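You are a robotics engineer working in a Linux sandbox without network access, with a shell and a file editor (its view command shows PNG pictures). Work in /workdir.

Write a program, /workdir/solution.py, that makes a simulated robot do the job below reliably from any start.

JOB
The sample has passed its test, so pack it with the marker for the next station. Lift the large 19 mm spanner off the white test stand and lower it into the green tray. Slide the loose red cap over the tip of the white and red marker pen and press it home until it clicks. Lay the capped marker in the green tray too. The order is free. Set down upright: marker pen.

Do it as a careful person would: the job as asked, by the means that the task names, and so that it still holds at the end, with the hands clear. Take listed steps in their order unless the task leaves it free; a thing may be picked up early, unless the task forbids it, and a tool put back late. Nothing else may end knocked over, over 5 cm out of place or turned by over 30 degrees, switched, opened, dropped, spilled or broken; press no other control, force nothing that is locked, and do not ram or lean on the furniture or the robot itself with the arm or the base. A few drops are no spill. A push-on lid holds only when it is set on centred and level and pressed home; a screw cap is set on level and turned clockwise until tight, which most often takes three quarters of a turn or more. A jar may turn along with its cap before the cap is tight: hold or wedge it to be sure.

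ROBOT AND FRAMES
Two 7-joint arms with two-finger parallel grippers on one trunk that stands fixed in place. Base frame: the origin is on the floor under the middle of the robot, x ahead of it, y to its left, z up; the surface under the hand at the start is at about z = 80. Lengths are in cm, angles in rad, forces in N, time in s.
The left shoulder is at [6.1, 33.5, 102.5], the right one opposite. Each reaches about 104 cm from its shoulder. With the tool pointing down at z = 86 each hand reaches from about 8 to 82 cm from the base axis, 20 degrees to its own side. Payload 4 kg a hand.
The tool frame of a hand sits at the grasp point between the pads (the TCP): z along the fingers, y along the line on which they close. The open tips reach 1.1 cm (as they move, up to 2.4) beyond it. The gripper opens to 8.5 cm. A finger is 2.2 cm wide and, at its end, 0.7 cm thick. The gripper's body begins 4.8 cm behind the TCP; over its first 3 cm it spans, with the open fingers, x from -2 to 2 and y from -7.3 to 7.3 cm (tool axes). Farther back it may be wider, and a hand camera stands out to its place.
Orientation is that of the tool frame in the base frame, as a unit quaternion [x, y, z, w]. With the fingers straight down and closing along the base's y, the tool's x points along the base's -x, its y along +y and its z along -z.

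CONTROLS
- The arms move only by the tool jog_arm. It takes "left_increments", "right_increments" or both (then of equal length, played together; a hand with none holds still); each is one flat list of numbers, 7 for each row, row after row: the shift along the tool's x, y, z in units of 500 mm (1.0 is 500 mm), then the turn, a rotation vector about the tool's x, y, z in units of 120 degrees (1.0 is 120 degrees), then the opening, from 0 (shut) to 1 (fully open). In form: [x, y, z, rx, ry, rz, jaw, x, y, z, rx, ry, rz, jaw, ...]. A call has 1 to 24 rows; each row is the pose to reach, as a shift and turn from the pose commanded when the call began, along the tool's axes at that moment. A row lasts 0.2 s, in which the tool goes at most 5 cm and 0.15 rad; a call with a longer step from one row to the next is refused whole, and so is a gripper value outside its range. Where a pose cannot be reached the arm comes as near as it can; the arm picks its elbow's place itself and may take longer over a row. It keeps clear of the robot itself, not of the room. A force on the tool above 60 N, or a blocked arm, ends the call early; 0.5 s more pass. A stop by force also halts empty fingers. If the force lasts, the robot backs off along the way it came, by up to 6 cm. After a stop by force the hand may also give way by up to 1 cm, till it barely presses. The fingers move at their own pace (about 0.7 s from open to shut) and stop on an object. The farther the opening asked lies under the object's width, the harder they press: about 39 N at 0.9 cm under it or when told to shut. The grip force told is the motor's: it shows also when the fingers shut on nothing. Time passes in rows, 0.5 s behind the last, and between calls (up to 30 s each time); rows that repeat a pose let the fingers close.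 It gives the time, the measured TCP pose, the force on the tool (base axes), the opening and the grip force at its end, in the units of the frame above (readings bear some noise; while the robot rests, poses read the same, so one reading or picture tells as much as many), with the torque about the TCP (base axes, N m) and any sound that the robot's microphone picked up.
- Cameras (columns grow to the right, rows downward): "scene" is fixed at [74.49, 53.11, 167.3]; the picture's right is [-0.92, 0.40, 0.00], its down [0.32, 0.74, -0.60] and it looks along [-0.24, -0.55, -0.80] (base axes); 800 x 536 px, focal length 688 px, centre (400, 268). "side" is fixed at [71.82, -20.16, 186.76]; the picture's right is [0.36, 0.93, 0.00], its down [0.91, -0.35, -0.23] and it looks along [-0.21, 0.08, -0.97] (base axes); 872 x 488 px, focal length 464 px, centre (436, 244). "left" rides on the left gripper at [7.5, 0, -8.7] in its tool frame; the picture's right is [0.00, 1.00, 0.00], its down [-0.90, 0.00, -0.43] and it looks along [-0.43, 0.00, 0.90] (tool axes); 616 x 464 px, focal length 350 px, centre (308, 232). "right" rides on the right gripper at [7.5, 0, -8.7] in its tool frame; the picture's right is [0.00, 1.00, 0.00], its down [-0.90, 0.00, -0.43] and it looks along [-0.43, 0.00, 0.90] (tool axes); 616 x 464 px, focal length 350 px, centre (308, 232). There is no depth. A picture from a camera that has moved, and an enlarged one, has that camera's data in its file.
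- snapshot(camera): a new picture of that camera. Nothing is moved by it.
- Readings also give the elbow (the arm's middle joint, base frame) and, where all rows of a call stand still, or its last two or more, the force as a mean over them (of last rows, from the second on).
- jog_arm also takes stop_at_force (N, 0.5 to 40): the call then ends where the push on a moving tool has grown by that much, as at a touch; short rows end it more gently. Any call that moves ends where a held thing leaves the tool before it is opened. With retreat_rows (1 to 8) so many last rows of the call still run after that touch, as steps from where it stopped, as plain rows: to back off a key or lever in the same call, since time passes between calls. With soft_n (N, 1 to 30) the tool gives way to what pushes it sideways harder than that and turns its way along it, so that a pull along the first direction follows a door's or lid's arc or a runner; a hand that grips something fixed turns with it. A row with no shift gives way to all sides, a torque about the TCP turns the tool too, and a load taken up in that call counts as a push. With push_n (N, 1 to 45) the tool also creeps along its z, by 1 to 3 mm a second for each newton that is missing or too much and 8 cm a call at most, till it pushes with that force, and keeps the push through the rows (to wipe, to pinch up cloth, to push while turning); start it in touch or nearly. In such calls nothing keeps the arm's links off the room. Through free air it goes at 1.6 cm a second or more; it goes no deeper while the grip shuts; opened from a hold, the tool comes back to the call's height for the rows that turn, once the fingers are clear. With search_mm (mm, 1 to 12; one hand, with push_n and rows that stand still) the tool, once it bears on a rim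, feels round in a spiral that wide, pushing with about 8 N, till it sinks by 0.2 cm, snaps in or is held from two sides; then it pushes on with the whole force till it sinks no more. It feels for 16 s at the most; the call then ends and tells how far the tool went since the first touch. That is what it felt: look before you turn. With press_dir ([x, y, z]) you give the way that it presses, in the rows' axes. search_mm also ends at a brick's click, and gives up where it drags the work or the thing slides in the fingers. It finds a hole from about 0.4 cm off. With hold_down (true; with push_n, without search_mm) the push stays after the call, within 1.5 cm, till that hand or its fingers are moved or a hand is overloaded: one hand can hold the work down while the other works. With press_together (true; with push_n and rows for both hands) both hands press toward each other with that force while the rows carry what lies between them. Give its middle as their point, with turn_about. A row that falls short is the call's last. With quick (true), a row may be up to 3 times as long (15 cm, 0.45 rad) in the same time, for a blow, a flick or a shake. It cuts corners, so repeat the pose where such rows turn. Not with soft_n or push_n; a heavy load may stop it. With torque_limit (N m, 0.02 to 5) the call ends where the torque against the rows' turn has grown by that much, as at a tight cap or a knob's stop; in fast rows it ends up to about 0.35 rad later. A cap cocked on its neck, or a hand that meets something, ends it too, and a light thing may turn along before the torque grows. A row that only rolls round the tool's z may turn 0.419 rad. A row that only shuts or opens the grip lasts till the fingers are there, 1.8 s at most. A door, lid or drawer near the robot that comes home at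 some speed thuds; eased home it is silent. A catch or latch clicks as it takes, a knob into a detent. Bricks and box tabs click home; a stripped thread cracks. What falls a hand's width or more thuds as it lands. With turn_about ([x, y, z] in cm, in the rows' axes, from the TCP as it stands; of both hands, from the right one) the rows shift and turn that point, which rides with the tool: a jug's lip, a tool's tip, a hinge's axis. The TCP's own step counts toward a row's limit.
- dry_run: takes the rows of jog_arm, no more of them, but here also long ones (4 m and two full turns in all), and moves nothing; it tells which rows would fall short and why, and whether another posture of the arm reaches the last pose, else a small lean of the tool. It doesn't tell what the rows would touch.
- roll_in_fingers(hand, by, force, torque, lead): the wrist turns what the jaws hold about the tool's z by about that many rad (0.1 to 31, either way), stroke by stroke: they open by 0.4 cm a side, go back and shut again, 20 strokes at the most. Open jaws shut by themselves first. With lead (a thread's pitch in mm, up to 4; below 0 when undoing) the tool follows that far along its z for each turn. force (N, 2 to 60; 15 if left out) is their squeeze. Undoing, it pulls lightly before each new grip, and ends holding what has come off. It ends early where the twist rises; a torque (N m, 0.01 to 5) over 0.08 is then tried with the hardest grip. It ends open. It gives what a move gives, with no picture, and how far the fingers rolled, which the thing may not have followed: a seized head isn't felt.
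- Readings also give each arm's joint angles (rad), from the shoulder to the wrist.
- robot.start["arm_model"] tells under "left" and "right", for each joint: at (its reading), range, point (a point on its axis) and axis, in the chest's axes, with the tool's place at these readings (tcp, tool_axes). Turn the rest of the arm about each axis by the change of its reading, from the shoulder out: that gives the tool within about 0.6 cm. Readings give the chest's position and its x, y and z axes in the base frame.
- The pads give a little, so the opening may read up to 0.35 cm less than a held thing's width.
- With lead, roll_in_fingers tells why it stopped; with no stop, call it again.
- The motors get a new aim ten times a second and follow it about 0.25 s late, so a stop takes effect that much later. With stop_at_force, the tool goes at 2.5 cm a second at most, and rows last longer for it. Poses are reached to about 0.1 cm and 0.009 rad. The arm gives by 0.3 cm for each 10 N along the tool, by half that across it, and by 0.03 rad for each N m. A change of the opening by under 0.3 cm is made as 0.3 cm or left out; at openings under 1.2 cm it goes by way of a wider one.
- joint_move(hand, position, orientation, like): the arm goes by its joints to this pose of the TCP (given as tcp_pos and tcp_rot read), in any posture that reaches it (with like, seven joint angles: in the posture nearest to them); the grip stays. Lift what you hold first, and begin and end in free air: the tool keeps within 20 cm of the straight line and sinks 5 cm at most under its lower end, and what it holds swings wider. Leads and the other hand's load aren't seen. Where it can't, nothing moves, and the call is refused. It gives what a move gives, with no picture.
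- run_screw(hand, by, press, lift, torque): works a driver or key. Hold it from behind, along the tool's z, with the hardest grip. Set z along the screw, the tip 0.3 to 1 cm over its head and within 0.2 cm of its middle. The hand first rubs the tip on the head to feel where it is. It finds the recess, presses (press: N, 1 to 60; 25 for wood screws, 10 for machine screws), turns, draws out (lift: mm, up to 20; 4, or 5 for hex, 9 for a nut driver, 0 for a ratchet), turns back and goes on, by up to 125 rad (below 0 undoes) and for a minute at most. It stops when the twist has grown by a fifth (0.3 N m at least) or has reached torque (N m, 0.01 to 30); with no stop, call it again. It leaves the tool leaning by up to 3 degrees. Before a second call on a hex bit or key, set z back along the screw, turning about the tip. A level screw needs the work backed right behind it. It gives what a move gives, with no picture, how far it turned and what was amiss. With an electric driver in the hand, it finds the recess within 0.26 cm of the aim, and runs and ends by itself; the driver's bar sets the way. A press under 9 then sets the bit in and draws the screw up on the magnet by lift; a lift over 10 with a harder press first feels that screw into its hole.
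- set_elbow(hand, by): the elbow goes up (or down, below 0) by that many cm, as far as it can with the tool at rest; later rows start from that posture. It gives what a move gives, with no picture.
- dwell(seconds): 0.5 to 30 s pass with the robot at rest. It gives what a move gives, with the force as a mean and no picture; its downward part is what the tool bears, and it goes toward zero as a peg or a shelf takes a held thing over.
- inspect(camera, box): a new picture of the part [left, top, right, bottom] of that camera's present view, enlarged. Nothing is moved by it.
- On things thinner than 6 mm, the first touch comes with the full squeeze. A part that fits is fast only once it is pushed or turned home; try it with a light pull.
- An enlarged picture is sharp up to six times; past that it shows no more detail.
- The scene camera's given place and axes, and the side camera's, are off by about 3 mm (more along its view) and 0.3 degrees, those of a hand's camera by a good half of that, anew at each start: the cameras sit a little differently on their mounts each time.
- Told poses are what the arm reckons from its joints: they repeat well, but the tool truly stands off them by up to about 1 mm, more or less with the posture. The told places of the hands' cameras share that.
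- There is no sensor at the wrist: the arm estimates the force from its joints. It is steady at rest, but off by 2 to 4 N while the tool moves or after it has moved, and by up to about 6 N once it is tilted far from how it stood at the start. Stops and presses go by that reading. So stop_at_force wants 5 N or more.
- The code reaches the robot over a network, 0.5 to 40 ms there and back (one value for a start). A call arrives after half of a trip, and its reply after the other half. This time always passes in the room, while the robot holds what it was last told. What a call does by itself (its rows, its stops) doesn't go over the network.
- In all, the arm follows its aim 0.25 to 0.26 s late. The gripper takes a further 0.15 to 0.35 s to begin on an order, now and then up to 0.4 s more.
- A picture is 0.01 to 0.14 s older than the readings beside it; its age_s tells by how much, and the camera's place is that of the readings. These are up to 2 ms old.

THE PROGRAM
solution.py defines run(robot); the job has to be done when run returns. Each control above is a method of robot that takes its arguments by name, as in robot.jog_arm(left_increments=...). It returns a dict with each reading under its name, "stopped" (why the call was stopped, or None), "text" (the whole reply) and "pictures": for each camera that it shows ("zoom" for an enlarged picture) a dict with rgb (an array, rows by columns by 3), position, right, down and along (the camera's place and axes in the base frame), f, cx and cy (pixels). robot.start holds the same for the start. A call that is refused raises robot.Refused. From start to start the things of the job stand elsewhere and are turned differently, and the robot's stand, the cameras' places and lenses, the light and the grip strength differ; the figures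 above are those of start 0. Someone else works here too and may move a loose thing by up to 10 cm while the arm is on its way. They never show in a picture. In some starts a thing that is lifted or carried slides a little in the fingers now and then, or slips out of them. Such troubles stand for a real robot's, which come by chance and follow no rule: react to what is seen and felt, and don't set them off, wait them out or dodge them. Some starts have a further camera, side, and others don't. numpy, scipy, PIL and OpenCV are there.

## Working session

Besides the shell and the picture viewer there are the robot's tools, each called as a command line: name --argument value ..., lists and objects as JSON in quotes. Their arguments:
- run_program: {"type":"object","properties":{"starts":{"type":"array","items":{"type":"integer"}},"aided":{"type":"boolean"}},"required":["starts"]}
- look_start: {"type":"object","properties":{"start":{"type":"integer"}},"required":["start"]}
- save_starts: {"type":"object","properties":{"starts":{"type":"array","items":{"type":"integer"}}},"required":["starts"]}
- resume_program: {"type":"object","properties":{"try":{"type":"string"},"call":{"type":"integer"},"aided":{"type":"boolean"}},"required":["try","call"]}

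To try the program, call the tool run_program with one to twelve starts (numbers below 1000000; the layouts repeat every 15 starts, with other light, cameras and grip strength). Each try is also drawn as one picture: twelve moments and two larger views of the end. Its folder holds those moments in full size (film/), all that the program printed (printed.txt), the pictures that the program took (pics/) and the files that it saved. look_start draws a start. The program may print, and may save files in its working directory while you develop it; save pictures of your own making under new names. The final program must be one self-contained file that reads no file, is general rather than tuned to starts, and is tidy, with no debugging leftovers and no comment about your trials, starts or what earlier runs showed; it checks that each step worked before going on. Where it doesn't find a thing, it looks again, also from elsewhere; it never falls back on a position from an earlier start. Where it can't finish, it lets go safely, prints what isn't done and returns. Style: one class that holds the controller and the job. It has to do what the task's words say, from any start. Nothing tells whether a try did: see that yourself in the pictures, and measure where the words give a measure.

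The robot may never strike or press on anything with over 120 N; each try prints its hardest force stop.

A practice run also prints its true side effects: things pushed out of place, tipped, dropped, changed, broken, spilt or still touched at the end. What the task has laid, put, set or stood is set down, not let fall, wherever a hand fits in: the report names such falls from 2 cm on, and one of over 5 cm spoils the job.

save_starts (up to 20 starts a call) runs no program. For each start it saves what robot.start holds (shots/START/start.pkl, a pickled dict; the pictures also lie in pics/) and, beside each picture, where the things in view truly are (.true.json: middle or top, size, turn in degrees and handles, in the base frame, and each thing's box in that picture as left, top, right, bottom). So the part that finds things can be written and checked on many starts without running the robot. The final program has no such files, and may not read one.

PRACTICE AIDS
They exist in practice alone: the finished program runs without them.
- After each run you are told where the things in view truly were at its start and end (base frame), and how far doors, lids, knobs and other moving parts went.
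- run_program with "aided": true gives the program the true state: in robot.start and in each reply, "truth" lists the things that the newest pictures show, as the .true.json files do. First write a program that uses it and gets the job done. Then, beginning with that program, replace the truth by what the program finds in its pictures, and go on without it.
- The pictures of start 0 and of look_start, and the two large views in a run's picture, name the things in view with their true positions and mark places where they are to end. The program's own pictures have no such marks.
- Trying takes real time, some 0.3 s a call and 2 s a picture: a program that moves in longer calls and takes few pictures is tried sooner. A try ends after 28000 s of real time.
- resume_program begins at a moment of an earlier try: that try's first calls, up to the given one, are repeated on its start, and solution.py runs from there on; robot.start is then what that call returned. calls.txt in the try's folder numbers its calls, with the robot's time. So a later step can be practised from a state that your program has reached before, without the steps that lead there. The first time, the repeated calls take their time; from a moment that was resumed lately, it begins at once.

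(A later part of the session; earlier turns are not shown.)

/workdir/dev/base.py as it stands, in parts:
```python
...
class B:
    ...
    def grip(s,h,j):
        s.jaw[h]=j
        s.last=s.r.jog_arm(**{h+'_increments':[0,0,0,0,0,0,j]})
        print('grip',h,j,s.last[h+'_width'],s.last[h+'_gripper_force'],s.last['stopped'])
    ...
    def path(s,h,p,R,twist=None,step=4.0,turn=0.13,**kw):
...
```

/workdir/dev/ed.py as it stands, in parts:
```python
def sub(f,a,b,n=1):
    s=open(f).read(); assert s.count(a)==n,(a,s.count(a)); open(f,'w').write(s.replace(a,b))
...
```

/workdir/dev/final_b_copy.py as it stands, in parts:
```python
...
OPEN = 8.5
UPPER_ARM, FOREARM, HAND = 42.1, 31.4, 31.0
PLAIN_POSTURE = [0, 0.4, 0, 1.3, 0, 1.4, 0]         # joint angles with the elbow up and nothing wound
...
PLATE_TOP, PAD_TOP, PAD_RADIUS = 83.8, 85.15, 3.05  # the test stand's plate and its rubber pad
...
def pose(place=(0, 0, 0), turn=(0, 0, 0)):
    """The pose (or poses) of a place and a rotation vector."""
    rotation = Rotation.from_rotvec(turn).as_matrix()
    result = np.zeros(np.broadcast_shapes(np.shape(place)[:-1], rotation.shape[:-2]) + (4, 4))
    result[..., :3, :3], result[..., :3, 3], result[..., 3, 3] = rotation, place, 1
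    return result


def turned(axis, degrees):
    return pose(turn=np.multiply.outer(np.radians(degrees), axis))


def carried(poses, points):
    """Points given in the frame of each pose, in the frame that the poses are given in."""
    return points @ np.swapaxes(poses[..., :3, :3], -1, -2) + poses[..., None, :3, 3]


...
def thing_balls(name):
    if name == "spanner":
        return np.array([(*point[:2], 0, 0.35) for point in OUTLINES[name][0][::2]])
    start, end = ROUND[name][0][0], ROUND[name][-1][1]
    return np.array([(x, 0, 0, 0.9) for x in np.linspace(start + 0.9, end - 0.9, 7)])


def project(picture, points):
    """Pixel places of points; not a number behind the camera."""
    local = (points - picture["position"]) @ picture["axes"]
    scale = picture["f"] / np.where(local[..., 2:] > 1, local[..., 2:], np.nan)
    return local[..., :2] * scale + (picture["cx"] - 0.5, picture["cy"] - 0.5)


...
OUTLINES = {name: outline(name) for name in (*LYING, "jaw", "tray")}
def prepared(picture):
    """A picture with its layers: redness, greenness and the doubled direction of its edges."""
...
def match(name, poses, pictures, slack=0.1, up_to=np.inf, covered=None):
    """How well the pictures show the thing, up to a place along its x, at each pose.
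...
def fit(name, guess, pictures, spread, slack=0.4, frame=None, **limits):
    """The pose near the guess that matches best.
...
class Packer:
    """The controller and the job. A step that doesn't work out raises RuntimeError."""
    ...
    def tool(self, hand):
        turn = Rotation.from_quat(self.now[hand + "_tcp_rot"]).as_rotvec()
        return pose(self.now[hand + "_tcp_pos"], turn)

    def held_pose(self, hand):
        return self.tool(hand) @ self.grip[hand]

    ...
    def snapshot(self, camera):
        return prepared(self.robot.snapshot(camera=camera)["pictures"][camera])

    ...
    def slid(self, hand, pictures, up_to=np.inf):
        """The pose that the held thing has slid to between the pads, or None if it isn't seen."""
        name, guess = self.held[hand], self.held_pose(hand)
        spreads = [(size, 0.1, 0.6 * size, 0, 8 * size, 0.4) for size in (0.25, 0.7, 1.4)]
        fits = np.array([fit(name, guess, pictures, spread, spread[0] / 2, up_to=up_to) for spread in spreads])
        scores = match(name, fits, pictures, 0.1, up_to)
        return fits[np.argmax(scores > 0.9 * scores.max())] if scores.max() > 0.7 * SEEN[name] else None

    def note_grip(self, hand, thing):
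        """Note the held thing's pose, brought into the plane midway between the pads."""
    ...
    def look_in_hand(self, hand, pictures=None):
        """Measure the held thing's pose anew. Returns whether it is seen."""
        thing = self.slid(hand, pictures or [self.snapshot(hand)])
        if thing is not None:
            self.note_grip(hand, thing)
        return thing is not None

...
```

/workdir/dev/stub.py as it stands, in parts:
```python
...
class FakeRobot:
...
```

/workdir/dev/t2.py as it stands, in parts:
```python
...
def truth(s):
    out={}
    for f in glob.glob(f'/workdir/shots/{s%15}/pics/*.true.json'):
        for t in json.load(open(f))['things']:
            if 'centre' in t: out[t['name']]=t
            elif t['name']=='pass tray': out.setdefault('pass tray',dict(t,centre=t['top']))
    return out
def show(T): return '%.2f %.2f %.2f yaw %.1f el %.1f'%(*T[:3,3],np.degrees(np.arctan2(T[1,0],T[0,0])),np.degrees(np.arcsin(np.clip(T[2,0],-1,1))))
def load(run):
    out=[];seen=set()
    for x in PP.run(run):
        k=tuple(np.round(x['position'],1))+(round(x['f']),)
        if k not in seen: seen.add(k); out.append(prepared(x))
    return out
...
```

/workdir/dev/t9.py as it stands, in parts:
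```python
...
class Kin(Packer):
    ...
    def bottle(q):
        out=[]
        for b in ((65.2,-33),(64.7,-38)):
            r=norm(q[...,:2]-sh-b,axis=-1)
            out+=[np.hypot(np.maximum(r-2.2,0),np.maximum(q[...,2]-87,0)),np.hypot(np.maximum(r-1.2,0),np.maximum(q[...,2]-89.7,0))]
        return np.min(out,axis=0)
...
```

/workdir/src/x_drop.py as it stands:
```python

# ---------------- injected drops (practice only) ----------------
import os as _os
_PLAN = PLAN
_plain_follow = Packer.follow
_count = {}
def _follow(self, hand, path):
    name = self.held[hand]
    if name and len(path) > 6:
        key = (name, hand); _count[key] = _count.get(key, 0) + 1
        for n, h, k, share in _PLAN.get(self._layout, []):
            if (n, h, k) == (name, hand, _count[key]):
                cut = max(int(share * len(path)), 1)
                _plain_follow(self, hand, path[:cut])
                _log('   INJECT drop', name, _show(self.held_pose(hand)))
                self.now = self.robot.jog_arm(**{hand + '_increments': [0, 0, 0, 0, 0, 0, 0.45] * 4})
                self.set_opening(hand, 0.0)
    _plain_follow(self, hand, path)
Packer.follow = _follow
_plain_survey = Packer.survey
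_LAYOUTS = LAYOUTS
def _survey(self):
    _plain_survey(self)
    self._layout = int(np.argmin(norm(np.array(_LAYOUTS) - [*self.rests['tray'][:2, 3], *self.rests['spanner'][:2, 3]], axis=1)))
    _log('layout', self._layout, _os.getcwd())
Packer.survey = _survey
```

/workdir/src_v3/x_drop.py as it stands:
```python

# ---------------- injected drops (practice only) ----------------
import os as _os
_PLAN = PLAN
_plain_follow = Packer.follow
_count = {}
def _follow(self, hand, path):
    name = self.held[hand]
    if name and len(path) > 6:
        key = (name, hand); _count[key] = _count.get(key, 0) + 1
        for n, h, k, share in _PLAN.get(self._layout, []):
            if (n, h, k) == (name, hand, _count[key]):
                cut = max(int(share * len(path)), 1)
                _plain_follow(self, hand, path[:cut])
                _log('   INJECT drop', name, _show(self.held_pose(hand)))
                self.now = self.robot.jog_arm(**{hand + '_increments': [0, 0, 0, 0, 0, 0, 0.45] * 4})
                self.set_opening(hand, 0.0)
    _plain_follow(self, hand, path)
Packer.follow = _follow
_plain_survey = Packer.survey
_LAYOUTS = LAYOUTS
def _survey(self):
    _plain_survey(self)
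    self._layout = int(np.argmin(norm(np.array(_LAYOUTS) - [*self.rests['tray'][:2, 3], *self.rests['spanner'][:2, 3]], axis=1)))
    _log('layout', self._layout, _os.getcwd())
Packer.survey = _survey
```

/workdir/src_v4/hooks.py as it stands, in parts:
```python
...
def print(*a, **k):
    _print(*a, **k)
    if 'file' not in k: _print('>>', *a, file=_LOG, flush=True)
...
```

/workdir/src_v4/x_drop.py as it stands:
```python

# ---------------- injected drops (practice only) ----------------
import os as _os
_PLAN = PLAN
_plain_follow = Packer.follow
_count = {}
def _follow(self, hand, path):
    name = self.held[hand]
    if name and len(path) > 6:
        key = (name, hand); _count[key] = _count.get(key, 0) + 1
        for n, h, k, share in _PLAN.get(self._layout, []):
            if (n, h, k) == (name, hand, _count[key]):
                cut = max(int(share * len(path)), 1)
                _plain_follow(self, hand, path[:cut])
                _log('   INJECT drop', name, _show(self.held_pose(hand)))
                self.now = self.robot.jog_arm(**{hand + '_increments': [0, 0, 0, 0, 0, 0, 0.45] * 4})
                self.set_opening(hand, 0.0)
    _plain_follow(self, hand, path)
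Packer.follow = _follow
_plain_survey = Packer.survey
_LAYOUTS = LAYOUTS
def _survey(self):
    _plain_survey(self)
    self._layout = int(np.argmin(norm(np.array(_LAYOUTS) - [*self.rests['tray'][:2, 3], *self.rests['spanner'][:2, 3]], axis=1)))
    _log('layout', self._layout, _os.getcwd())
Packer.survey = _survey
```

```bash
cd /workdir; cat > solution.py <<'E'
def run(robot):
    s = robot.start
    print([l for l in s["text"].split("\n") if not l.startswith(("chest","left_j","right_j","left_e","right_e","left_wr","right_wr","left j","right j"))])
    for c in ("scene", "right", "left"):
        r = robot.snapshot(camera=c)
        print(c, [(t["name"], t["centre"], t.get("yaw"), t.get("tilt")) for t in r["truth"] if t["name"] in ("spanner", "rubber pad", "marker cap")])
E
```

```text
(no output)
```

resume_program --try "030_start214" --call 198 --aided true

```text
start 214: the program ran to its end; ended at 231 s after 3 calls; force stops 0; side effects: pad tipped; spanner tipped; marker/cap tipped; marker/cap on the floor; pad was pushed out of place; spanner is still touched; picture: runs/032_start214/film.png
truly, at the start (base frame, cm): spanner middle [78.2, -22.9, 85.6], turned -82.0 degrees; pass tray top [53.2, 24.9, 80.4], turned 90.0 degrees; marker pen middle [61.9, -1.9, 80.9], turned -90.0 degrees; handwheel middle [57.4, -75.0, 100.9], turned to -0.0 degrees (shut -1350.0, open 1560.0); anvil middle [57.8, -75.0, 112.9], slid to -0.0 (shut -3.0, open 3.5); pass tray middle [53.2, 24.9, 83.0], turned 90.0 degrees; load lever middle [61.6, -88.9, 94.2], turned to -0.0 degrees (shut 0.0, open 60.0); stop key middle [73.7, 10.0, 87.9], slid to -0.0 (shut 0.0, open 0.2); list key middle [73.5, 6.3, 87.9], slid to -0.0 (shut 0.0, open 0.2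); save key middle [73.4, 10.0, 85.7], slid to -0.0 (shut 0.0, open 0.2); start key middle [73.3, 8.1, 85.7], slid to -0.0 (shut 0.0, open 0.2); end point knob middle [72.5, 3.1, 86.3], turned to 0.0 degrees (shut -60.0, open 60.0); mode key middle [73.3, 6.3, 85.7], slid to -0.0 (shut 0.0, open 0.2); marker cap middle [55.9, -12.0, 82.2], turned -90.0 degrees; reset button middle [72.4, -0.7, 86.0], slid to -0.0 (shut 0.0, open 0.2); balance knob middle [72.4, -3.3, 86.5], turned to 0.0 degrees (shut -120.0, open 120.0)
truly, at the end (base frame, cm): spanner middle [53.4, -9.8, 85.6], turned -87.0 degrees; pass tray top [53.2, 24.9, 80.4], turned 90.0 degrees; marker pen middle [61.9, -1.9, 80.9], turned -90.0 degrees; rubber pad middle [61.8, -18.5, 80.7], turned -91.0 degrees; balance knob middle [72.4, -3.3, 86.5], turned to 0.0 degrees (shut -120.0, open 120.0); reset button middle [72.4, -0.7, 86.0], slid to -0.0 (shut 0.0, open 0.2); right tilt foot middle [72.7, -4.3, 81.9], turned to -0.0 degrees (shut 0.0, open 95.0); end point knob middle [72.5, 3.1, 86.3], turned to 0.0 degrees (shut -60.0, open 60.0); mode key middle [73.3, 6.3, 85.7], slid to -0.0 (shut 0.0, open 0.2); list key middle [73.5, 6.3, 87.9], slid to -0.0 (shut 0.0, open 0.2); start key middle [73.3, 8.1, 85.7], slid to -0.0 (shut 0.0, open 0.2); save key middle [73.4, 10.0, 85.7], slid to -0.0 (shut 0.0, open 0.2); stop key middle [73.7, 10.0, 87.9], slid to -0.0 (shut 0.0, open 0.2); bottle cap middle [65.2, -28.0, 88.8], turned -123.0 degrees; nickel electrolyte bottle middle [65.2, -28.0, 84.7], turned -123.0 degrees; crocodile clip middle [79.9, -9.5, 84.2], turned -158.0 degrees
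truly, parts that move: handwheel turns from -1350 (shut) to 1560 (open) degrees: -0 at the start, -0 to -0 on the way, -0 at the end; anvil slides from -30 (shut) to 35 (open) mm: -0 at the start, -0 to -0 on the way, -0 at the end; load lever turns from 0 (shut) to 60 (open) degrees: -0 at the start, -0 to -0 on the way, -0 at the end; stop key slides from 0 (shut) to 2 (open) mm: -0 at the start, -0 to -0 on the way, -0 at the end; list key slides from 0 (shut) to 2 (open) mm: -0 at the start, -0 to -0 on the way, -0 at the end; save key slides from 0 (shut) to 2 (open) mm: -0 at the start, -0 to -0 on the way, -0 at the end; start key slides from 0 (shut) to 2 (open) mm: -0 at the start, -0 to -0 on the way, -0 at the end; end point knob turns from -60 (shut) to 60 (open) degrees: 0 at the start, 0 to 0 on the way, 0 at the end
['time_s: 230.6', 'left_tcp_pos: [57.21, 39.19, 108.85]', 'left_tcp_rot: [0.969, 0.004, 0.232, 0.088]', 'left_contact_force: [1.4, -1.9, 0.0]', 'left_width: 8.53', 'left_gripper_force: 0.0', 'right_tcp_pos: [52.48, -5.24, 87.45]', 'right_tcp_rot: [0.675, 0.72, 0.042, 0.154]', 'right_contact_force: [0.5, -0.8, -1.1]', 'right_width: 0.65', 'right_gripper_force: 41.6']
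scene [('spanner', [53.4, -9.8, 85.6], -87.0, 76), ('rubber pad', [61.8, -18.5, 80.7], -91.0, 180)]
right [('spanner', [53.4, -9.8, 85.6], -87.0, 76), ('rubber pad', [61.8, -18.5, 80.7], -91.0, 180)]
left [('spanner', [53.4, -9.8, 85.6], -87.0, 76), ('rubber pad', [61.8, -18.5, 80.7], -91.0, 180)]
```

resume_program --try "030_start214" --call 56 --aided true

```text
start 214: the program ran to its end; ended at 86 s after 3 calls; force stops 0; side effects: marker/cap tipped; marker/cap is still touched; picture: runs/033_start214/film.png
truly, at the start (base frame, cm): spanner middle [78.2, -22.9, 85.6], turned -82.0 degrees; pass tray top [53.2, 24.9, 80.4], turned 90.0 degrees; marker pen middle [61.9, -1.9, 80.9], turned -90.0 degrees; handwheel middle [57.4, -75.0, 100.9], turned to -0.0 degrees (shut -1350.0, open 1560.0); anvil middle [57.8, -75.0, 112.9], slid to -0.0 (shut -3.0, open 3.5); pass tray middle [53.2, 24.9, 83.0], turned 90.0 degrees; load lever middle [61.6, -88.9, 94.2], turned to -0.0 degrees (shut 0.0, open 60.0); stop key middle [73.7, 10.0, 87.9], slid to -0.0 (shut 0.0, open 0.2); list key middle [73.5, 6.3, 87.9], slid to -0.0 (shut 0.0, open 0.2); save key middle [73.4, 10.0, 85.7], slid to -0.0 (shut 0.0, open 0.2); start key middle [73.3, 8.1, 85.7], slid to -0.0 (shut 0.0, open 0.2); end point knob middle [72.5, 3.1, 86.3], turned to 0.0 degrees (shut -60.0, open 60.0); mode key middle [73.3, 6.3, 85.7], slid to -0.0 (shut 0.0, open 0.2); marker cap middle [55.9, -12.0, 82.2], turned -90.0 degrees; reset button middle [72.4, -0.7, 86.0], slid to -0.0 (shut 0.0, open 0.2); balance knob middle [72.4, -3.3, 86.5], turned to 0.0 degrees (shut -120.0, open 120.0)
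truly, at the end (base frame, cm): spanner middle [78.2, -22.9, 85.6], turned -82.0 degrees; pass tray top [53.2, 24.9, 80.4], turned 90.0 degrees; marker pen middle [61.9, -1.9, 80.9], turned -90.0 degrees; marker cap middle [55.5, -14.2, 83.4], turned -167.0 degrees; nickel electrolyte bottle middle [65.2, -28.0, 84.7], turned -123.0 degrees; bottle cap middle [65.2, -28.0, 88.8], turned -123.0 degrees; balance knob middle [72.4, -3.3, 86.5], turned to 0.0 degrees (shut -120.0, open 120.0); right tilt foot middle [72.7, -4.3, 81.9], turned to -0.0 degrees (shut 0.0, open 95.0); reset button middle [72.4, -0.7, 86.0], slid to -0.0 (shut 0.0, open 0.2); bottle cap middle [64.7, -33.0, 88.8], turned -98.0 degrees; chrome electrolyte bottle middle [64.7, -33.0, 84.7], turned -98.0 degrees; end point knob middle [72.5, 3.1, 86.3], turned to 0.0 degrees (shut -60.0, open 60.0); rubber pad middle [77.5, -23.8, 84.5], turned -90.0 degrees; crocodile clip middle [79.9, -9.6, 84.2], turned -158.0 degrees; clip lever middle [80.9, -10.3, 84.2], turned to -0.0 degrees (shut 0.0, open 26.0); water beaker middle [64.0, -38.4, 83.1], turned -138.0 degrees
truly, parts that move: handwheel turns from -1350 (shut) to 1560 (open) degrees: -0 at the start, -0 to -0 on the way, -0 at the end; anvil slides from -30 (shut) to 35 (open) mm: -0 at the start, -0 to -0 on the way, -0 at the end; load lever turns from 0 (shut) to 60 (open) degrees: -0 at the start, -0 to -0 on the way, -0 at the end; stop key slides from 0 (shut) to 2 (open) mm: -0 at the start, -0 to -0 on the way, -0 at the end; list key slides from 0 (shut) to 2 (open) mm: -0 at the start, -0 to -0 on the way, -0 at the end; save key slides from 0 (shut) to 2 (open) mm: -0 at the start, -0 to -0 on the way, -0 at the end; start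 key slides from 0 (shut) to 2 (open) mm: -0 at the start, -0 to -0 on the way, -0 at the end; end point knob turns from -60 (shut) to 60 (open) degrees: 0 at the start, 0 to 0 on the way, 0 at the end
['time_s: 86.0', 'left_tcp_pos: [55.04, -12.55, 85.19]', 'left_tcp_rot: [0.757, -0.579, 0.242, 0.182]', 'left_contact_force: [3.4, -0.3, -0.7]', 'left_width: 1.94', 'left_gripper_force: 41.8', 'right_tcp_pos: [57.15, -39.17, 108.95]', 'right_tcp_rot: [0.969, 0.0, 0.233, -0.087]', 'right_contact_force: [1.3, -1.6, 0.5]', 'right_width: 8.53', 'right_gripper_force: 0.1']
scene [('spanner', [78.2, -22.9, 85.6], -82.0, 0), ('marker cap', [55.5, -14.2, 83.4], -167.0, 89), ('rubber pad', [77.5, -23.8, 84.5], -90.0, 0)]
right [('spanner', [78.2, -22.9, 85.6], -82.0, 0), ('marker cap', [55.5, -14.2, 83.4], -167.0, 89), ('rubber pad', [77.5, -23.8, 84.5], -90.0, 0)]
left [('spanner', [78.2, -22.9, 85.6], -82.0, 0), ('marker cap', [55.5, -14.2, 83.4], -167.0, 89), ('rubber pad', [77.5, -23.8, 84.5], -90.0, 0)]
```

resume_program --try "030_start214" --call 58 --aided true

```text
start 214: the program ran to its end; ended at 91 s after 3 calls; force stops 0; side effects: marker/cap tipped; marker/cap is still touched; picture: runs/034_start214/film.png
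truly, at the start (base frame, cm): spanner middle [78.2, -22.9, 85.6], turned -82.0 degrees; pass tray top [53.2, 24.9, 80.4], turned 90.0 degrees; marker pen middle [61.9, -1.9, 80.9], turned -90.0 degrees; handwheel middle [57.4, -75.0, 100.9], turned to -0.0 degrees (shut -1350.0, open 1560.0); anvil middle [57.8, -75.0, 112.9], slid to -0.0 (shut -3.0, open 3.5); pass tray middle [53.2, 24.9, 83.0], turned 90.0 degrees; load lever middle [61.6, -88.9, 94.2], turned to -0.0 degrees (shut 0.0, open 60.0); stop key middle [73.7, 10.0, 87.9], slid to -0.0 (shut 0.0, open 0.2); list key middle [73.5, 6.3, 87.9], slid to -0.0 (shut 0.0, open 0.2); save key middle [73.4, 10.0, 85.7], slid to -0.0 (shut 0.0, open 0.2); start key middle [73.3, 8.1, 85.7], slid to -0.0 (shut 0.0, open 0.2); end point knob middle [72.5, 3.1, 86.3], turned to 0.0 degrees (shut -60.0, open 60.0); mode key middle [73.3, 6.3, 85.7], slid to -0.0 (shut 0.0, open 0.2); marker cap middle [55.9, -12.0, 82.2], turned -90.0 degrees; reset button middle [72.4, -0.7, 86.0], slid to -0.0 (shut 0.0, open 0.2); balance knob middle [72.4, -3.3, 86.5], turned to 0.0 degrees (shut -120.0, open 120.0)
truly, at the end (base frame, cm): spanner middle [78.2, -22.9, 85.6], turned -82.0 degrees; pass tray top [53.2, 24.9, 80.4], turned 90.0 degrees; marker pen middle [61.9, -1.9, 80.9], turned -90.0 degrees; marker cap middle [58.4, 19.3, 87.3], turned -164.0 degrees; pass tray middle [53.2, 24.9, 83.0], turned 90.0 degrees; left tilt foot middle [73.4, 20.5, 81.9], turned to -0.0 degrees (shut 0.0, open 95.0); save key middle [73.4, 10.0, 85.7], slid to -0.0 (shut 0.0, open 0.2); bottle cap middle [64.7, -33.0, 88.8], turned -98.0 degrees; end point knob middle [72.5, 3.1, 86.3], turned to 0.0 degrees (shut -60.0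, open 60.0); bottle cap middle [65.2, -28.0, 88.8], turned -123.0 degrees; reset button middle [72.4, -0.7, 86.0], slid to -0.0 (shut 0.0, open 0.2); chrome electrolyte bottle middle [64.7, -33.0, 84.7], turned -98.0 degrees; water beaker middle [64.0, -38.4, 83.1], turned -138.0 degrees; waste beaker middle [63.5, -44.6, 83.1], turned -140.0 degrees; balance knob middle [72.4, -3.3, 86.5], turned to 0.0 degrees (shut -120.0, open 120.0); nickel electrolyte bottle middle [65.2, -28.0, 84.7], turned -123.0 degrees
truly, parts that move: handwheel turns from -1350 (shut) to 1560 (open) degrees: -0 at the start, -0 to -0 on the way, -0 at the end; anvil slides from -30 (shut) to 35 (open) mm: -0 at the start, -0 to -0 on the way, -0 at the end; load lever turns from 0 (shut) to 60 (open) degrees: -0 at the start, -0 to -0 on the way, -0 at the end; stop key slides from 0 (shut) to 2 (open) mm: -0 at the start, -0 to -0 on the way, -0 at the end; list key slides from 0 (shut) to 2 (open) mm: -0 at the start, -0 to -0 on the way, -0 at the end; save key slides from 0 (shut) to 2 (open) mm: -0 at the start, -0 to -0 on the way, -0 at the end; start key slides from 0 (shut) to 2 (open) mm: -0 at the start, -0 to -0 on the way, -0 at the end; end point knob turns from -60 (shut) to 60 (open) degrees: 0 at the start, 0 to 0 on the way, 0 at the end
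['time_s: 91.1', 'left_tcp_pos: [57.91, 20.95, 89.5]', 'left_tcp_rot: [0.757, -0.579, 0.242, 0.181]', 'left_contact_force: [2.0, -1.6, 1.4]', 'left_width: 1.76', 'left_gripper_force: 41.8', 'right_tcp_pos: [57.16, -39.15, 108.95]', 'right_tcp_rot: [0.969, 0.001, 0.233, -0.087]', 'right_contact_force: [1.5, -1.5, 0.8]', 'right_width: 8.53', 'right_gripper_force: 0.1']
scene [('spanner', [78.2, -22.9, 85.6], -82.0, 0), ('marker cap', [58.4, 19.3, 87.3], -164.0, 90)]
right [('spanner', [78.2, -22.9, 85.6], -82.0, 0), ('marker cap', [58.4, 19.3, 87.3], -164.0, 90)]
left [('spanner', [78.2, -22.9, 85.6], -82.0, 0), ('marker cap', [58.4, 19.3, 87.3], -164.0, 90)]
```

```bash
cd /workdir; cp dev/final_b.py solution.py; for d in runs/01[3-9]* runs/02[0-5]* runs/030*; do n=$(grep -c "cap slipped" $d/printed.txt); m=$(grep -c "marker slipped" $d/printed.txt); p=$(grep -c "pen slipped" $d/printed.txt); s=$(grep -c "spanner slipped" $d/printed.txt); l=$(grep -c "left the tool" $d/printed.txt); inj=$(grep -c "INJECT\|_DROPS" $d/solution.py); if [ $((n+m+p+s+l)) -gt 0 ]; then echo "$(basename $d) inj$inj cap$n mk$m pen$p sp$s left$l $(grep -E '^Done|^Not done' $d/printed.txt | cut -c1-80)"; fi; done; ls -d runs/01[3-9]* runs/02[0-5]* runs/030* | wc -l; cat dev/inject.sh
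```

```text
013_start5 inj0 cap0 mk1 pen0 sp1 left0 Done.
013_start6 inj0 cap1 mk0 pen0 sp0 left0 Not done: the cap is not on the marker; the marker does not stand in the tray.
014_start0 inj0 cap0 mk0 pen0 sp1 left0 Not done: the cap is not on the marker; the marker does not stand in the tray; t
014_start6 inj0 cap0 mk1 pen0 sp1 left0 Not done: the spanner does not lie in the tray.
016_start10 inj0 cap0 mk0 pen0 sp1 left0 Done.
017_start20 inj0 cap1 mk0 pen0 sp1 left0 
017_start27 inj0 cap0 mk0 pen0 sp3 left0 Done.
018_start15 inj1 cap0 mk0 pen0 sp2 left0 
018_start17 inj1 cap0 mk0 pen0 sp1 left0 Done.
018_start19 inj1 cap0 mk0 pen1 sp0 left0 Done.
018_start21 inj1 cap0 mk0 pen0 sp1 left0 Done.
018_start24 inj1 cap0 mk1 pen0 sp2 left0 Done.
019_start15 inj1 cap0 mk1 pen0 sp1 left0 Done.
019_start31 inj1 cap0 mk0 pen1 sp0 left0 Done.
019_start33 inj1 cap0 mk0 pen0 sp1 left0 Done.
019_start34 inj1 cap0 mk0 pen1 sp0 left0 Done.
019_start35 inj1 cap0 mk0 pen0 sp1 left0 Done.
019_start37 inj1 cap0 mk0 pen1 sp0 left0 Done.
020_start20 inj0 cap0 mk0 pen0 sp1 left0 Done.
020_start27 inj0 cap0 mk0 pen0 sp2 left0 Done.
020_start40 inj0 cap0 mk0 pen0 sp1 left0 Done.
020_start42 inj0 cap0 mk1 pen0 sp2 left0 Done.
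021_start41 inj0 cap0 mk0 pen0 sp1 left0 Done.
021_start46 inj0 cap1 mk3 pen0 sp1 left0 Done.
022_start52 inj0 cap0 mk0 pen0 sp5 left0 Done.
023_start106 inj0 cap0 mk1 pen0 sp1 left0 Done.
023_start108 inj0 cap0 mk0 pen0 sp2 left0 Done.
023_start110 inj0 cap0 mk0 pen0 sp1 left0 Done.
023_start111 inj0 cap0 mk0 pen0 sp2 left0 Done.
023_start112 inj0 cap1 mk0 pen0 sp1 left0 Done.
025_start113 inj0 cap0 mk0 pen0 sp1 left0 Done.
025_start114 inj0 cap2 mk0 pen0 sp0 left0 Done.
025_start117 inj0 cap1 mk0 pen0 sp3 left0 Done.
025_start119 inj0 cap1 mk1 pen0 sp0 left0 Done.
025_start125 inj0 cap0 mk1 pen0 sp0 left0 Done.
030_start211 inj0 cap1 mk2 pen0 sp1 left0 Done.
030_start214 inj0 cap2 mk0 pen0 sp1 left1 Not done: the cap is not on the marker; the marker does not stand in the tray.
030_start218 inj0 cap0 mk1 pen0 sp0 left0 Done.
81
#!/bin/sh
# usage: inject.sh "{layout: [(name, hand, nth long carry, share), ...]}"
cd /workdir
python3 - "$1" <<'P'
import sys,pickle
sys.path.insert(0,'dev'); from t2 import truth
L=[truth(s)['pass tray']['centre'][:2]+truth(s)['spanner']['centre'][:2] for s in range(15)]
s=open('src/x_drop.py').read().replace('= PLAN','= '+sys.argv[1]).replace('= LAYOUTS','= '+repr([list(map(float,l)) for l in L]))
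open('/tmp/x_drop.py','w').write(s)
P
dev/build.sh dev /tmp/x_drop.py
```

```bash
cd /workdir; for r in 013_start6 017_start20 021_start46; do echo == $r; grep -B3 -A3 "cap slipped" runs/$r/log.txt | cut -c1-210; done; cat runs/017_start20/printed.txt | cut -c1-200 | tail -5; cd dev; python3 - <<'E'
from t2 import truth
import numpy as np
for s in range(15):
    t=truth(s); tr=t['pass tray']; m=t['marker pen']['centre']; c=t['marker cap']['centre']
    yaw=np.radians(tr['yaw']); R=np.array([[np.cos(yaw),-np.sin(yaw)],[np.sin(yaw),np.cos(yaw)]])
    cs=np.array([(a*13.5,b*10) for a in(-1,1) for b in(-1,1)])@R.T+tr['centre'][:2]
    print(s,'cap',c[:2],'mk',m[:2],t['marker pen']['yaw'],'tray',tr['centre'][:2],tr['yaw'],'min y corner',cs[cs[:,1].argmin()].round(0), 'gap %.0f'%(cs[:,1].min()-m[1]))
E
```

```text
== 013_start6
#46 80s pick right marker True grip (-0.00 0.00 1.60 h0.0 e5.2) w 1.76 cpu 1.9
#46 80s meeting (62.00 -18.00 88.00 h120.0 e45.0) right z [-0.15  0.77 -0.62] left z [ 0.01 -0.69 -0.73] cpu 0.1
   #49 jog left [] [56.96, -8.78, 98.67] F [0.1, 0.4, 0.8] w 0.0 heard: thud | stopped in row 16 (left hand): the held thing left the tool
>> Setback: the cap slipped out of the left hand.
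#53 93s search cap NOT SEEN [0.11, 0.05, 0.05, 0.05] n2 true ([59.8, -25.4, 80.8], 78.0, 90, 53) cpu 0.4
#57 99s search cap (60.01 -25.53 80.90 h163.4 e0.0) [0.5, 0.5, 0.51, 0.51] n2 true ([59.8, -25.4, 80.8], 78.0, 90, 57) cpu 0.5
#60 103s best_grasp left cap tool (58.73 -25.15 82.68 h-16.6 e30.0) z [ 0.48 -0.14 -0.87] in thing [ 1.33 -0.    1.78] crowd 0.00 cpu 0.1
== 017_start20
   #23 jog left ['stop_at_force'] [55.82, -12.03, 84.12] F [3.3, 1.3, 0.4] w 4.04 
#26 56s pick left cap True grip (0.30 0.00 1.97 h180.0 e-75.1) w 2.04 cpu 0.8
   #28 jog left [] [56.3, -4.62, 91.95] F [2.2, 1.8, 0.7] w 0.0 stopped in row 7 (left hand): the held thing left the tool
>> Setback: the cap slipped out of the left hand.
#34 64s search cap (55.08 -11.05 80.90 h-113.6 e0.0) [0.55, 0.55, 0.55, 0.55] n2 true ([55.0, -11.2, 80.8], -24.0, 90, 34) cpu 0.6
#39 72s search cap (54.94 -11.15 80.90 h-112.7 e0.0) [0.57, 0.57, 0.57, 0.57] n1 true ([55.0, -11.2, 80.8], -24.0, 90, 39) cpu 0.4
   hollow 0.79 [-13.   8.  16.]
== 021_start46
#104 151s meeting (61.00 -7.46 87.28 h90.0 e35.0) right z [ 0.    0.57 -0.82] left z [-0.25 -0.79 -0.55] cpu 1.9
#107 156s look_in_hand right True grip (-0.53 0.00 1.54 h0.0 e0.2) at (61.01 -7.47 87.30 h89.9 e34.8) [0.35, 0.35, 0.31] true ([61.0, -7.4, 87.4], -71.0, 54, 107) cpu 0.4
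   #109 jog left [] [61.35, 4.09, 95.32] F [-1.1, 0.2, 1.1] w 0.0 heard: thud | stopped in row 19 (left hand): the held thing left the tool
>> Setback: the cap slipped out of the left hand.
#120 173s search cap (53.03 -12.38 80.90 h41.0 e0.0) [0.6, 0.6, 0.6, 0.6] n3 true ([53.1, -12.5, 80.8], 130.0, 90, 120) cpu 0.5
   #123 dry left hand would fall short: (row 11: joint 7 at its end (1 is at the shoulder); short by 1.0 cm and 0.052 rad; another posture of 
   #124 dry left hand would fall short: (row 11: joint 7 at its end (1 is at the shoulder); short by 0.9 cm and 0.052 rad; another posture of 
    if s.n > 520: raise SystemError('too many calls')
                  ^^^^^^^^^^^^^^^^^^^^^^^^^^^^^^^^^^^
SystemError: too many calls

calls 521 pictures 130 time 891.2
0 cap [55.9, -17.0] mk [61.9, -6.9] -90.0 tray [56.3, 21.8] 8.0 min y corner [44. 10.] gap 17
1 cap [60.9, -7.0] mk [66.9, 3.1] -90.0 tray [69.2, 46.3] -10.0 min y corner [81. 34.] gap 31
2 cap [55.9, -17.0] mk [61.9, -6.9] -90.0 tray [55.9, 22.0] -10.0 min y corner [67. 10.] gap 17
3 cap [55.9, -7.0] mk [61.9, 3.1] -90.0 tray [55.9, 38.4] -71.0 min y corner [51. 22.] gap 19
4 cap [55.9, -12.0] mk [61.9, -1.9] -90.0 tray [53.2, 24.9] 90.0 min y corner [63. 11.] gap 13
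5 cap [55.9, -12.0] mk [61.9, -1.9] -90.0 tray [60.7, 17.7] 91.0 min y corner [51.  4.] gap 6
6 cap [60.9, -17.0] mk [66.9, -6.9] -90.0 tray [61.3, 13.9] 68.0 min y corner [66. -2.] gap 5
7 cap [50.9, -12.0] mk [56.9, -1.9] -90.0 tray [62.6, 37.1] -17.0 min y corner [73. 24.] gap 25
8 cap [50.9, -17.0] mk [56.9, -6.9] -90.0 tray [51.6, 24.6] -99.0 min y corner [59. 10.] gap 17
9 cap [50.9, -17.0] mk [56.9, -6.9] -90.0 tray [57.5, 35.8] -25.0 min y corner [66. 21.] gap 28
10 cap [50.9, -17.0] mk [56.9, -6.9] -90.0 tray [52.2, 16.6] 76.0 min y corner [59.  1.] gap 8
11 cap [50.9, -12.0] mk [56.9, -1.9] -90.0 tray [50.9, 14.7] -177.0 min y corner [38.  4.] gap 6
12 cap [55.9, -12.0] mk [61.9, -1.9] -90.0 tray [62.5, 34.2] -176.0 min y corner [50. 23.] gap 25
13 cap [60.9, -17.0] mk [66.9, -6.9] -90.0 tray [71.0, 32.5] 160.0 min y corner [80. 18.] gap 25
14 cap [55.9, -17.0] mk [61.9, -6.9] -90.0 tray [66.0, 35.0] -95.0 min y corner [75. 21.] gap 28
```

```bash
cd /workdir/dev; cat t9.py; cat t9sum.sh; cat stub.py; cat ed.py; cat t2.py | head -40
```

```text
from stub import *
from multiprocessing import Pool
class Kin(Packer):
    def jog(s,hand,path,**o):
        if s.held[hand]=='spanner': s.trace+=list(path)
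        settool(s,hand,path[-1]); q=list(s.now[hand+'_joint angles']); q[6]=float(s.posture(hand,path[-1])[2]); s.now[hand+'_joint angles']=q
        s.now[hand+'_width']=max(s.opening[hand],1.6)
    def untwist(s,hand): return False
def case(a):
    run,k=a; s=int(run.split('start')[1]); p=stub(run); p.__class__=Kin; p.trace=[]
    tr=truth(s); c=np.array(tr['spanner']['centre']); sh=c[:2]-(78.2,-27.9)
    rnd=np.random.default_rng(k+s*100)
    S=p.rests['spanner']
    if k: S=pose((*rnd.normal(0,1.3,2),0))@S@turned(Z,rnd.normal(0,9))
    p.rests={'tray':p.rests['tray'],'spanner':S}
    p.rests['pen']=raised(p.rests['tray'],6.3)@pose((9.7,6.2,0))@turned(Y,-90)
    p.park('left'); p.park('right')
    tools,costs=p.grasps('spanner'); p.opening['right']=6.5
    i=p.approach('right',tools,backed(tools,STANDOFF),costs,25,opening=3.0,target='spanner')
    if i is None: return f'{run} {k} no grasp'
    p.opening['right']=0; p.jog('right',[tools[i]]); p.rests.pop('spanner'); p.held['right']='spanner'; p.note_grip('right',S)
    p.jog('right',[raised(tools[i],2.5)]); t0=time.process_time()
    for tray,limit in ((True,6),(False,25)):
        spots,costs=p.tray_spots('right') if tray else p.bench_spots('right'); T=spots@inv(p.grip['right'])
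        j=p.approach('right',T,raised(T,8.5 if tray else 3.5),costs+1+T[:,2,2]+(gap_between(p.tool('right'),T)[1]/55)**2,limit)
        if j is not None: break
    else: return f'{run} {k} no put'
    path=np.array(p.trace); sp=carried(path@p.grip['right'],thing_balls('spanner')[:,:3])
    def bottle(q):
        out=[]
        for b in ((65.2,-33),(64.7,-38)):
            r=norm(q[...,:2]-sh-b,axis=-1)
            out+=[np.hypot(np.maximum(r-2.2,0),np.maximum(q[...,2]-87,0)),np.hypot(np.maximum(r-1.2,0),np.maximum(q[...,2]-89.7,0))]
        return np.min(out,axis=0)
    st=STAND+(*p.pad,0); head=(cdist(sp.reshape(-1,3),st[:,:3])-st[:,3]).min()
    flat=norm(sp[...,:2]-sh-(65.2,-33),axis=-1).min()
    return f'{run} {k} tray={int(tray)} rows {len(path)} bottle {bottle(sp).min():.1f} flat {flat:.1f} head {head:.1f} crowd {p.crowding("right",path[2:]).max():.1f} top {sp[...,2].max():.0f} turn {gap_between(path[0],path[-1])[1]:.0f} cpu {time.process_time()-t0:.1f}'
if __name__=='__main__':
    runs=sys.argv[1].split(); ks=range(int(sys.argv[2]))
    with Pool(4) as pool:
        for r in pool.imap(case,[(r,k) for r in runs for k in ks]): print(r)
OMP_NUM_THREADS=1 python3 t9.py "024_start111 020_start15 020_start20 020_start41 019_start34 020_start40 020_start27 020_start42 020_start43 020_start44 019_start31 019_start33 019_start37" ${1:-2} > t9.out
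awk '{k=$1; if($3=="no"){s[k]=s[k]" | none"; next}; s[k]=s[k]" | "$3" b"$7" f"$9" h"$11" c"$13" z"$15} END{for(k in s)print k,s[k]}' t9.out | sort
import sys,pickle,json,glob,time
sys.path.insert(0,'/workdir/dev')
from t2 import *
exec(open('/workdir/src/b_job.py').read())
class FakeRobot:
    class Refused(Exception): pass
    def __init__(s,start): s.start=pickle.load(open(f'/workdir/shots/{start%15}/start.pkl','rb'))
    def dry_run(s,**k): return {'text':''}
def stub(run):
    s=int(run.split('start')[1])
    p=Packer(FakeRobot(s)); p.now=dict(p.now)
    p.__dict__.update(pickle.load(open(f'/workdir/runs/{run}/map.pkl','rb')))
    filled=p.field<0; p.field=ndimage.distance_transform_edt(~filled)-ndimage.distance_transform_edt(filled)+filled-.5 # signed
    cells=level_grid(1.0,BENCH)[:,:,0]
    p.front=cells[np.argmax(p.bare.sum(axis=1)>15),0,0]
    return p
def settool(p,hand,T):
    p.now[hand+'_tcp_pos']=T[:3,3].tolist(); p.now[hand+'_tcp_rot']=Rotation.from_matrix(T[:3,:3]).as_quat().tolist()
def toolof(p,hand,x):
    f=p.first_pictures[hand]; a=pose(x['position']); a[:3,:3]=x['axes']; b=pose(f['position']); b[:3,:3]=f['axes']
    return a@inv(b)@p.first_tools[hand]
def sub(f,a,b,n=1):
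    s=open(f).read(); assert s.count(a)==n,(a,s.count(a)); open(f,'w').write(s.replace(a,b))
A='/workdir/src/a_head.py'; B='/workdir/src/b_job.py'; H='/workdir/src/hooks.py'
import sys,time,json,glob; sys.path.insert(0,'/workdir/dev')
exec(open('/workdir/src/a_head.py').read())
import pics as PP
def truth(s):
    out={}
    for f in glob.glob(f'/workdir/shots/{s%15}/pics/*.true.json'):
        for t in json.load(open(f))['things']:
            if 'centre' in t: out[t['name']]=t
            elif t['name']=='pass tray': out.setdefault('pass tray',dict(t,centre=t['top']))
    return out
def show(T): return '%.2f %.2f %.2f yaw %.1f el %.1f'%(*T[:3,3],np.degrees(np.arctan2(T[1,0],T[0,0])),np.degrees(np.arcsin(np.clip(T[2,0],-1,1))))
def load(run):
    out=[];seen=set()
    for x in PP.run(run):
        k=tuple(np.round(x['position'],1))+(round(x['f']),)
        if k not in seen: seen.add(k); out.append(prepared(x))
    return out
if __name__=='__main__':
  for s in map(int,sys.argv[2:]):
    pcs=load(f'009_start{s}'); tr=truth(s)
    print('start',s,len(pcs))
    for name,key in (('cap','marker cap'),('marker','marker pen'),('tray','pass tray'),('spanner','spanner')):
        if name[0] not in sys.argv[1]: continue
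        t0=time.time()
        if name=='cap': G=[pose(b)@turned(Y,-90) for b in patches(pcs,RED,82.2)]; sp=(0,.4,.4,0,0,0); reach=.4
        if name=='marker': G=[pose(b)@turned(Z,a)@pose((5.5,0,0)) for b in patches(pcs,RED,80.9) for a in range(0,360,5)]; sp=(.4,.4,0,0,0,3); reach=.4
        if name=='tray': G=[pose((b[0],b[1],80))@turned(Z,a) for b in patches(pcs,GREEN,83) for a in range(0,180,15)]; sp=(2.5,2.5,0,0,0,8); reach=2
        if name=='spanner': G=[g for h in (80.8,82.5,84.2,85.9) for g in spanner_guesses(pcs,h)]; sp=(.4,.3,.5,0,0,1.5); reach=.3
        G=np.array(G); t1=time.time()
        sc=match(name,G,pcs,reach); t2=time.time()
        keep=[]
        for i in np.argsort(-sc):
            if all(norm(G[i][:3,3]-G[k][:3,3])>5 or abs(G[i][:3,0]@G[k][:3,0])<.8 for k in keep): keep.append(i)
            if len(keep)==3: break
        print(' ',name,len(G),'true',*[tr.get(key,{}).get(k) for k in('centre','yaw')],'t %.1f %.1f'%(t1-t0,t2-t1))
        for i in keep[:2]:
            t0=time.time(); T=fit(name,G[i],pcs,sp,reach)
            print('     %.2f'%sc[i],show(T),'%.2f'%match(name,T[None],pcs)[0],np.round([match(name,T[None],[x])[0] for x in pcs],2),'%.1fs'%(time.time()-t0))
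def draw(x,items,crop=None,k=2):
    im=cv2.resize(x['rgb'],None,fx=k,fy=k,interpolation=cv2.INTER_CUBIC); allp=[]
```

```bash
cd /workdir/dev; cat > t11.py <<'E'
from stub import *
from PIL import Image
p=Packer(FakeRobot(214)); p.now=dict(p.now)
j=json.load(open('/workdir/runs/031_start214/pics/228_right.json'))
x=[q for q in PP.run('031_start214')][-2]
x=prepared(x); print(x['position'])
p.now['right_tcp_pos']=[77.42,-18.64,89.41]; p.now['right_tcp_rot']=[0.659,0.734,0.048,0.158]
p.held['right']='spanner'
p.note_grip('right',pose((78.2,-22.9,85.7+2.5))@turned(Z,-82))
print(show(p.held_pose('right')))
g=p.held_pose('right')
for size in (0.25,.7,1.4):
    f=fit('spanner',g,[x],(size,.1,.6*size,0,8*size,.4),size/2); print(size,show(f),match('spanner',f[None],[x]))
print(p.look_in_hand('right',[x]),show(p.held_pose('right')))
E
python3 t11.py
python3 - <<'E'
from ed import *
sub('t9.py',"    return f'{run} {k} tray={int(tray)} rows","""    piv=pose((0,0,2)); sags=[carried(path@piv@turned(Y,a)@inv(piv)@p.grip['right'],thing_balls('spanner')[:,:3]) for a in (15,-15)]
    sg=min(sags,key=lambda q:q[0,:,2].mean())[3:]
    padgap=np.hypot(np.maximum(norm(sg[...,:2]-p.pad[:2],axis=-1)-3.05,0),np.maximum(sg[...,2]-PAD_TOP,0)).min()
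    return f'{run} {k} tray={int(tray)} sag{padgap:.1f}/{bottle(sg).min():.1f} rows""")
open('t9sum.sh','w').write('''OMP_NUM_THREADS=1 python3 t9.py "024_start111 020_start15 020_start20 020_start41 019_start34 020_start40 020_start27 020_start42 020_start43 020_start44 019_start31 019_start33 019_start37" ${1:-2} > t9.out
awk '{k=$1; if($3=="no"){s[k]=s[k]" | none"; next}; s[k]=s[k]" | "$3" "$4" b"$8" f"$10" h"$12" c"$14" z"$16} END{for(k in s)print k,s[k]}' t9.out | sort
''')
E
sh t9sum.sh 2
```

```text
[ 74.18 -10.06  96.32]
78.33 -22.88 88.24 yaw -82.4 el -0.1
0.25 78.43 -23.62 88.19 yaw -82.8 el -3.8 [0.17198374]
0.7 78.61 -23.58 87.72 yaw -82.5 el -5.2 [0.16952858]
1.4 78.65 -23.77 90.69 yaw -82.6 el 14.4 [0.20312836]
True 77.82 -23.88 90.45 yaw -86.4 el 13.4
019_start31  | tray=0 sag0.0/6.9 b6.0 f8.2 h6.4 c0.0 z88 | tray=0 sag0.0/7.5 b6.3 f8.5 h6.4 c0.0 z88
019_start33  | tray=0 sag0.0/5.5 b4.4 f6.6 h6.4 c0.0 z88 | tray=0 sag0.0/4.8 b4.5 f6.7 h6.6 c0.0 z88
019_start34  | tray=0 sag0.0/4.4 b3.8 f6.0 h6.4 c0.0 z88 | tray=0 sag0.0/6.7 b6.2 f8.4 h6.6 c0.0 z88
019_start37  | tray=0 sag0.0/5.8 b5.3 f7.5 h6.4 c0.1 z88 | tray=0 sag0.0/4.6 b3.9 f6.1 h6.4 c0.0 z88
020_start15  | tray=1 sag0.7/7.3 b7.2 f8.8 h4.4 c0.4 z90 | tray=1 sag3.0/7.5 b7.9 f8.8 h2.4 c0.1 z93
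020_start20  | tray=0 sag0.0/3.3 b3.0 f5.2 h6.4 c0.5 z88 | tray=0 sag0.0/2.2 b1.8 f4.0 h6.4 c0.6 z88
020_start27  | tray=0 sag0.0/6.1 b5.2 f7.4 h6.4 c0.0 z88 | tray=0 sag0.0/6.3 b6.1 f8.3 h6.4 c0.0 z88
020_start40  | tray=0 sag0.0/3.6 b3.0 f5.2 h6.4 c0.0 z88 | tray=0 sag0.0/3.5 b3.0 f5.2 h6.4 c0.0 z88
020_start41  | tray=1 sag0.4/6.6 b7.0 f8.6 h4.4 c0.1 z90 | tray=1 sag3.1/7.3 b8.1 f9.0 h2.5 c0.2 z93
020_start42  | tray=0 sag0.0/7.9 b7.0 f9.2 h6.4 c0.0 z88 | tray=0 sag0.0/6.5 b6.0 f8.2 h6.4 c0.0 z88
020_start43  | tray=0 sag0.0/8.7 b7.6 f9.8 h6.4 c0.0 z88 | tray=0 sag0.0/9.1 b7.5 f9.7 h6.4 c0.0 z88
020_start44  | tray=0 sag0.0/5.4 b4.8 f7.0 h6.4 c0.0 z88 | tray=0 sag0.0/7.4 b6.5 f8.7 h6.4 c0.0 z88
024_start111  | tray=0 sag0.0/5.6 b5.1 f7.3 h6.4 c0.5 z88 | tray=0 sag0.0/6.3 b5.8 f8.0 h6.4 c0.2 z88
```

```bash
cd /workdir/dev; python3 - <<'E'
from ed import *
sub(B,'''        name, guess = self.held[hand], self.held_pose(hand)
        spreads = [(size, 0.1, 0.6 * size, 0, 8 * size, 0.4) for size in (0.25, 0.7, 1.4)]
        fits = np.array([fit(name, guess, pictures, spread, spread[0] / 2, up_to=up_to) for spread in spreads])
''','''        name, guess, across = self.held[hand], self.held_pose(hand), self.tool(hand)[:3, 1]
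        pads = guess @ pose(carried(inv(self.grip[hand]), PINCH[None])[0, 0] * X)
        pads[:3, 1:3] = np.column_stack([across, np.cross(pads[:3, 0], across)])
        fits = np.array([fit(name, guess, pictures, (shift, 0.1, 0.6 * shift, 0, turn, 0.4), turn / 16, pads,
                             up_to=up_to) for shift, turn in ((0.25, 2), (0.7, 5.5), (0.3, 11), (1.4, 11))])
''')
sub(A,'''UPPER_ARM, FOREARM''','''PINCH = 1.6 * Z                                     # where the pads hold a thing, in the tool's frame
UPPER_ARM, FOREARM''')
E
cat > t11.py <<'E'
from stub import *
p=Packer(FakeRobot(214)); p.now=dict(p.now)
x=prepared([q for q in PP.run('031_start214')][-2])
p.now['right_tcp_pos']=[77.42,-18.64,89.41]; p.now['right_tcp_rot']=[0.659,0.734,0.048,0.158]
p.held['right']='spanner'
_fit=fit
def fit(*a,**k):
    f=_fit(*a,**k); print('  ',show(f),match('spanner',f[None],[x])); return f
for d in ((0,0,0),(0,.3,0),(0,-.3,0),(0,0,.25),(0,0,-.25),(.15,0,0)):
    p.note_grip('right',pose(np.add((78.2,-22.9,85.7+2.4),d))@turned(Z,-82))
    print(p.look_in_hand('right',[x]),show(p.held_pose('right')))
print('true 78.8 -23.0 86.7 yaw -78 el -15')
T=p.held_pose('right')
im=x['rgb'].copy()
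px=project(x,carried(T,OUTLINES['spanner'][0]))
im=cv2.resize(im,None,fx=2,fy=2)
for q in px: cv2.circle(im,tuple(int(v) for v in q*2+.5),2,(255,0,255),-1)
cv2.imwrite('m.png',im[...,::-1])
E
python3 t11.py
```

```text
True 78.86 -23.16 86.54 yaw -78.4 el -13.5
True 78.85 -23.14 86.58 yaw -78.4 el -13.6
True 77.87 -23.84 90.24 yaw -85.7 el 11.1
True 77.88 -23.84 90.22 yaw -85.6 el 11.0
True 78.86 -23.15 86.54 yaw -78.4 el -13.5
True 78.86 -23.15 86.54 yaw -78.4 el -13.5
true 78.8 -23.0 86.7 yaw -78 el -15
```

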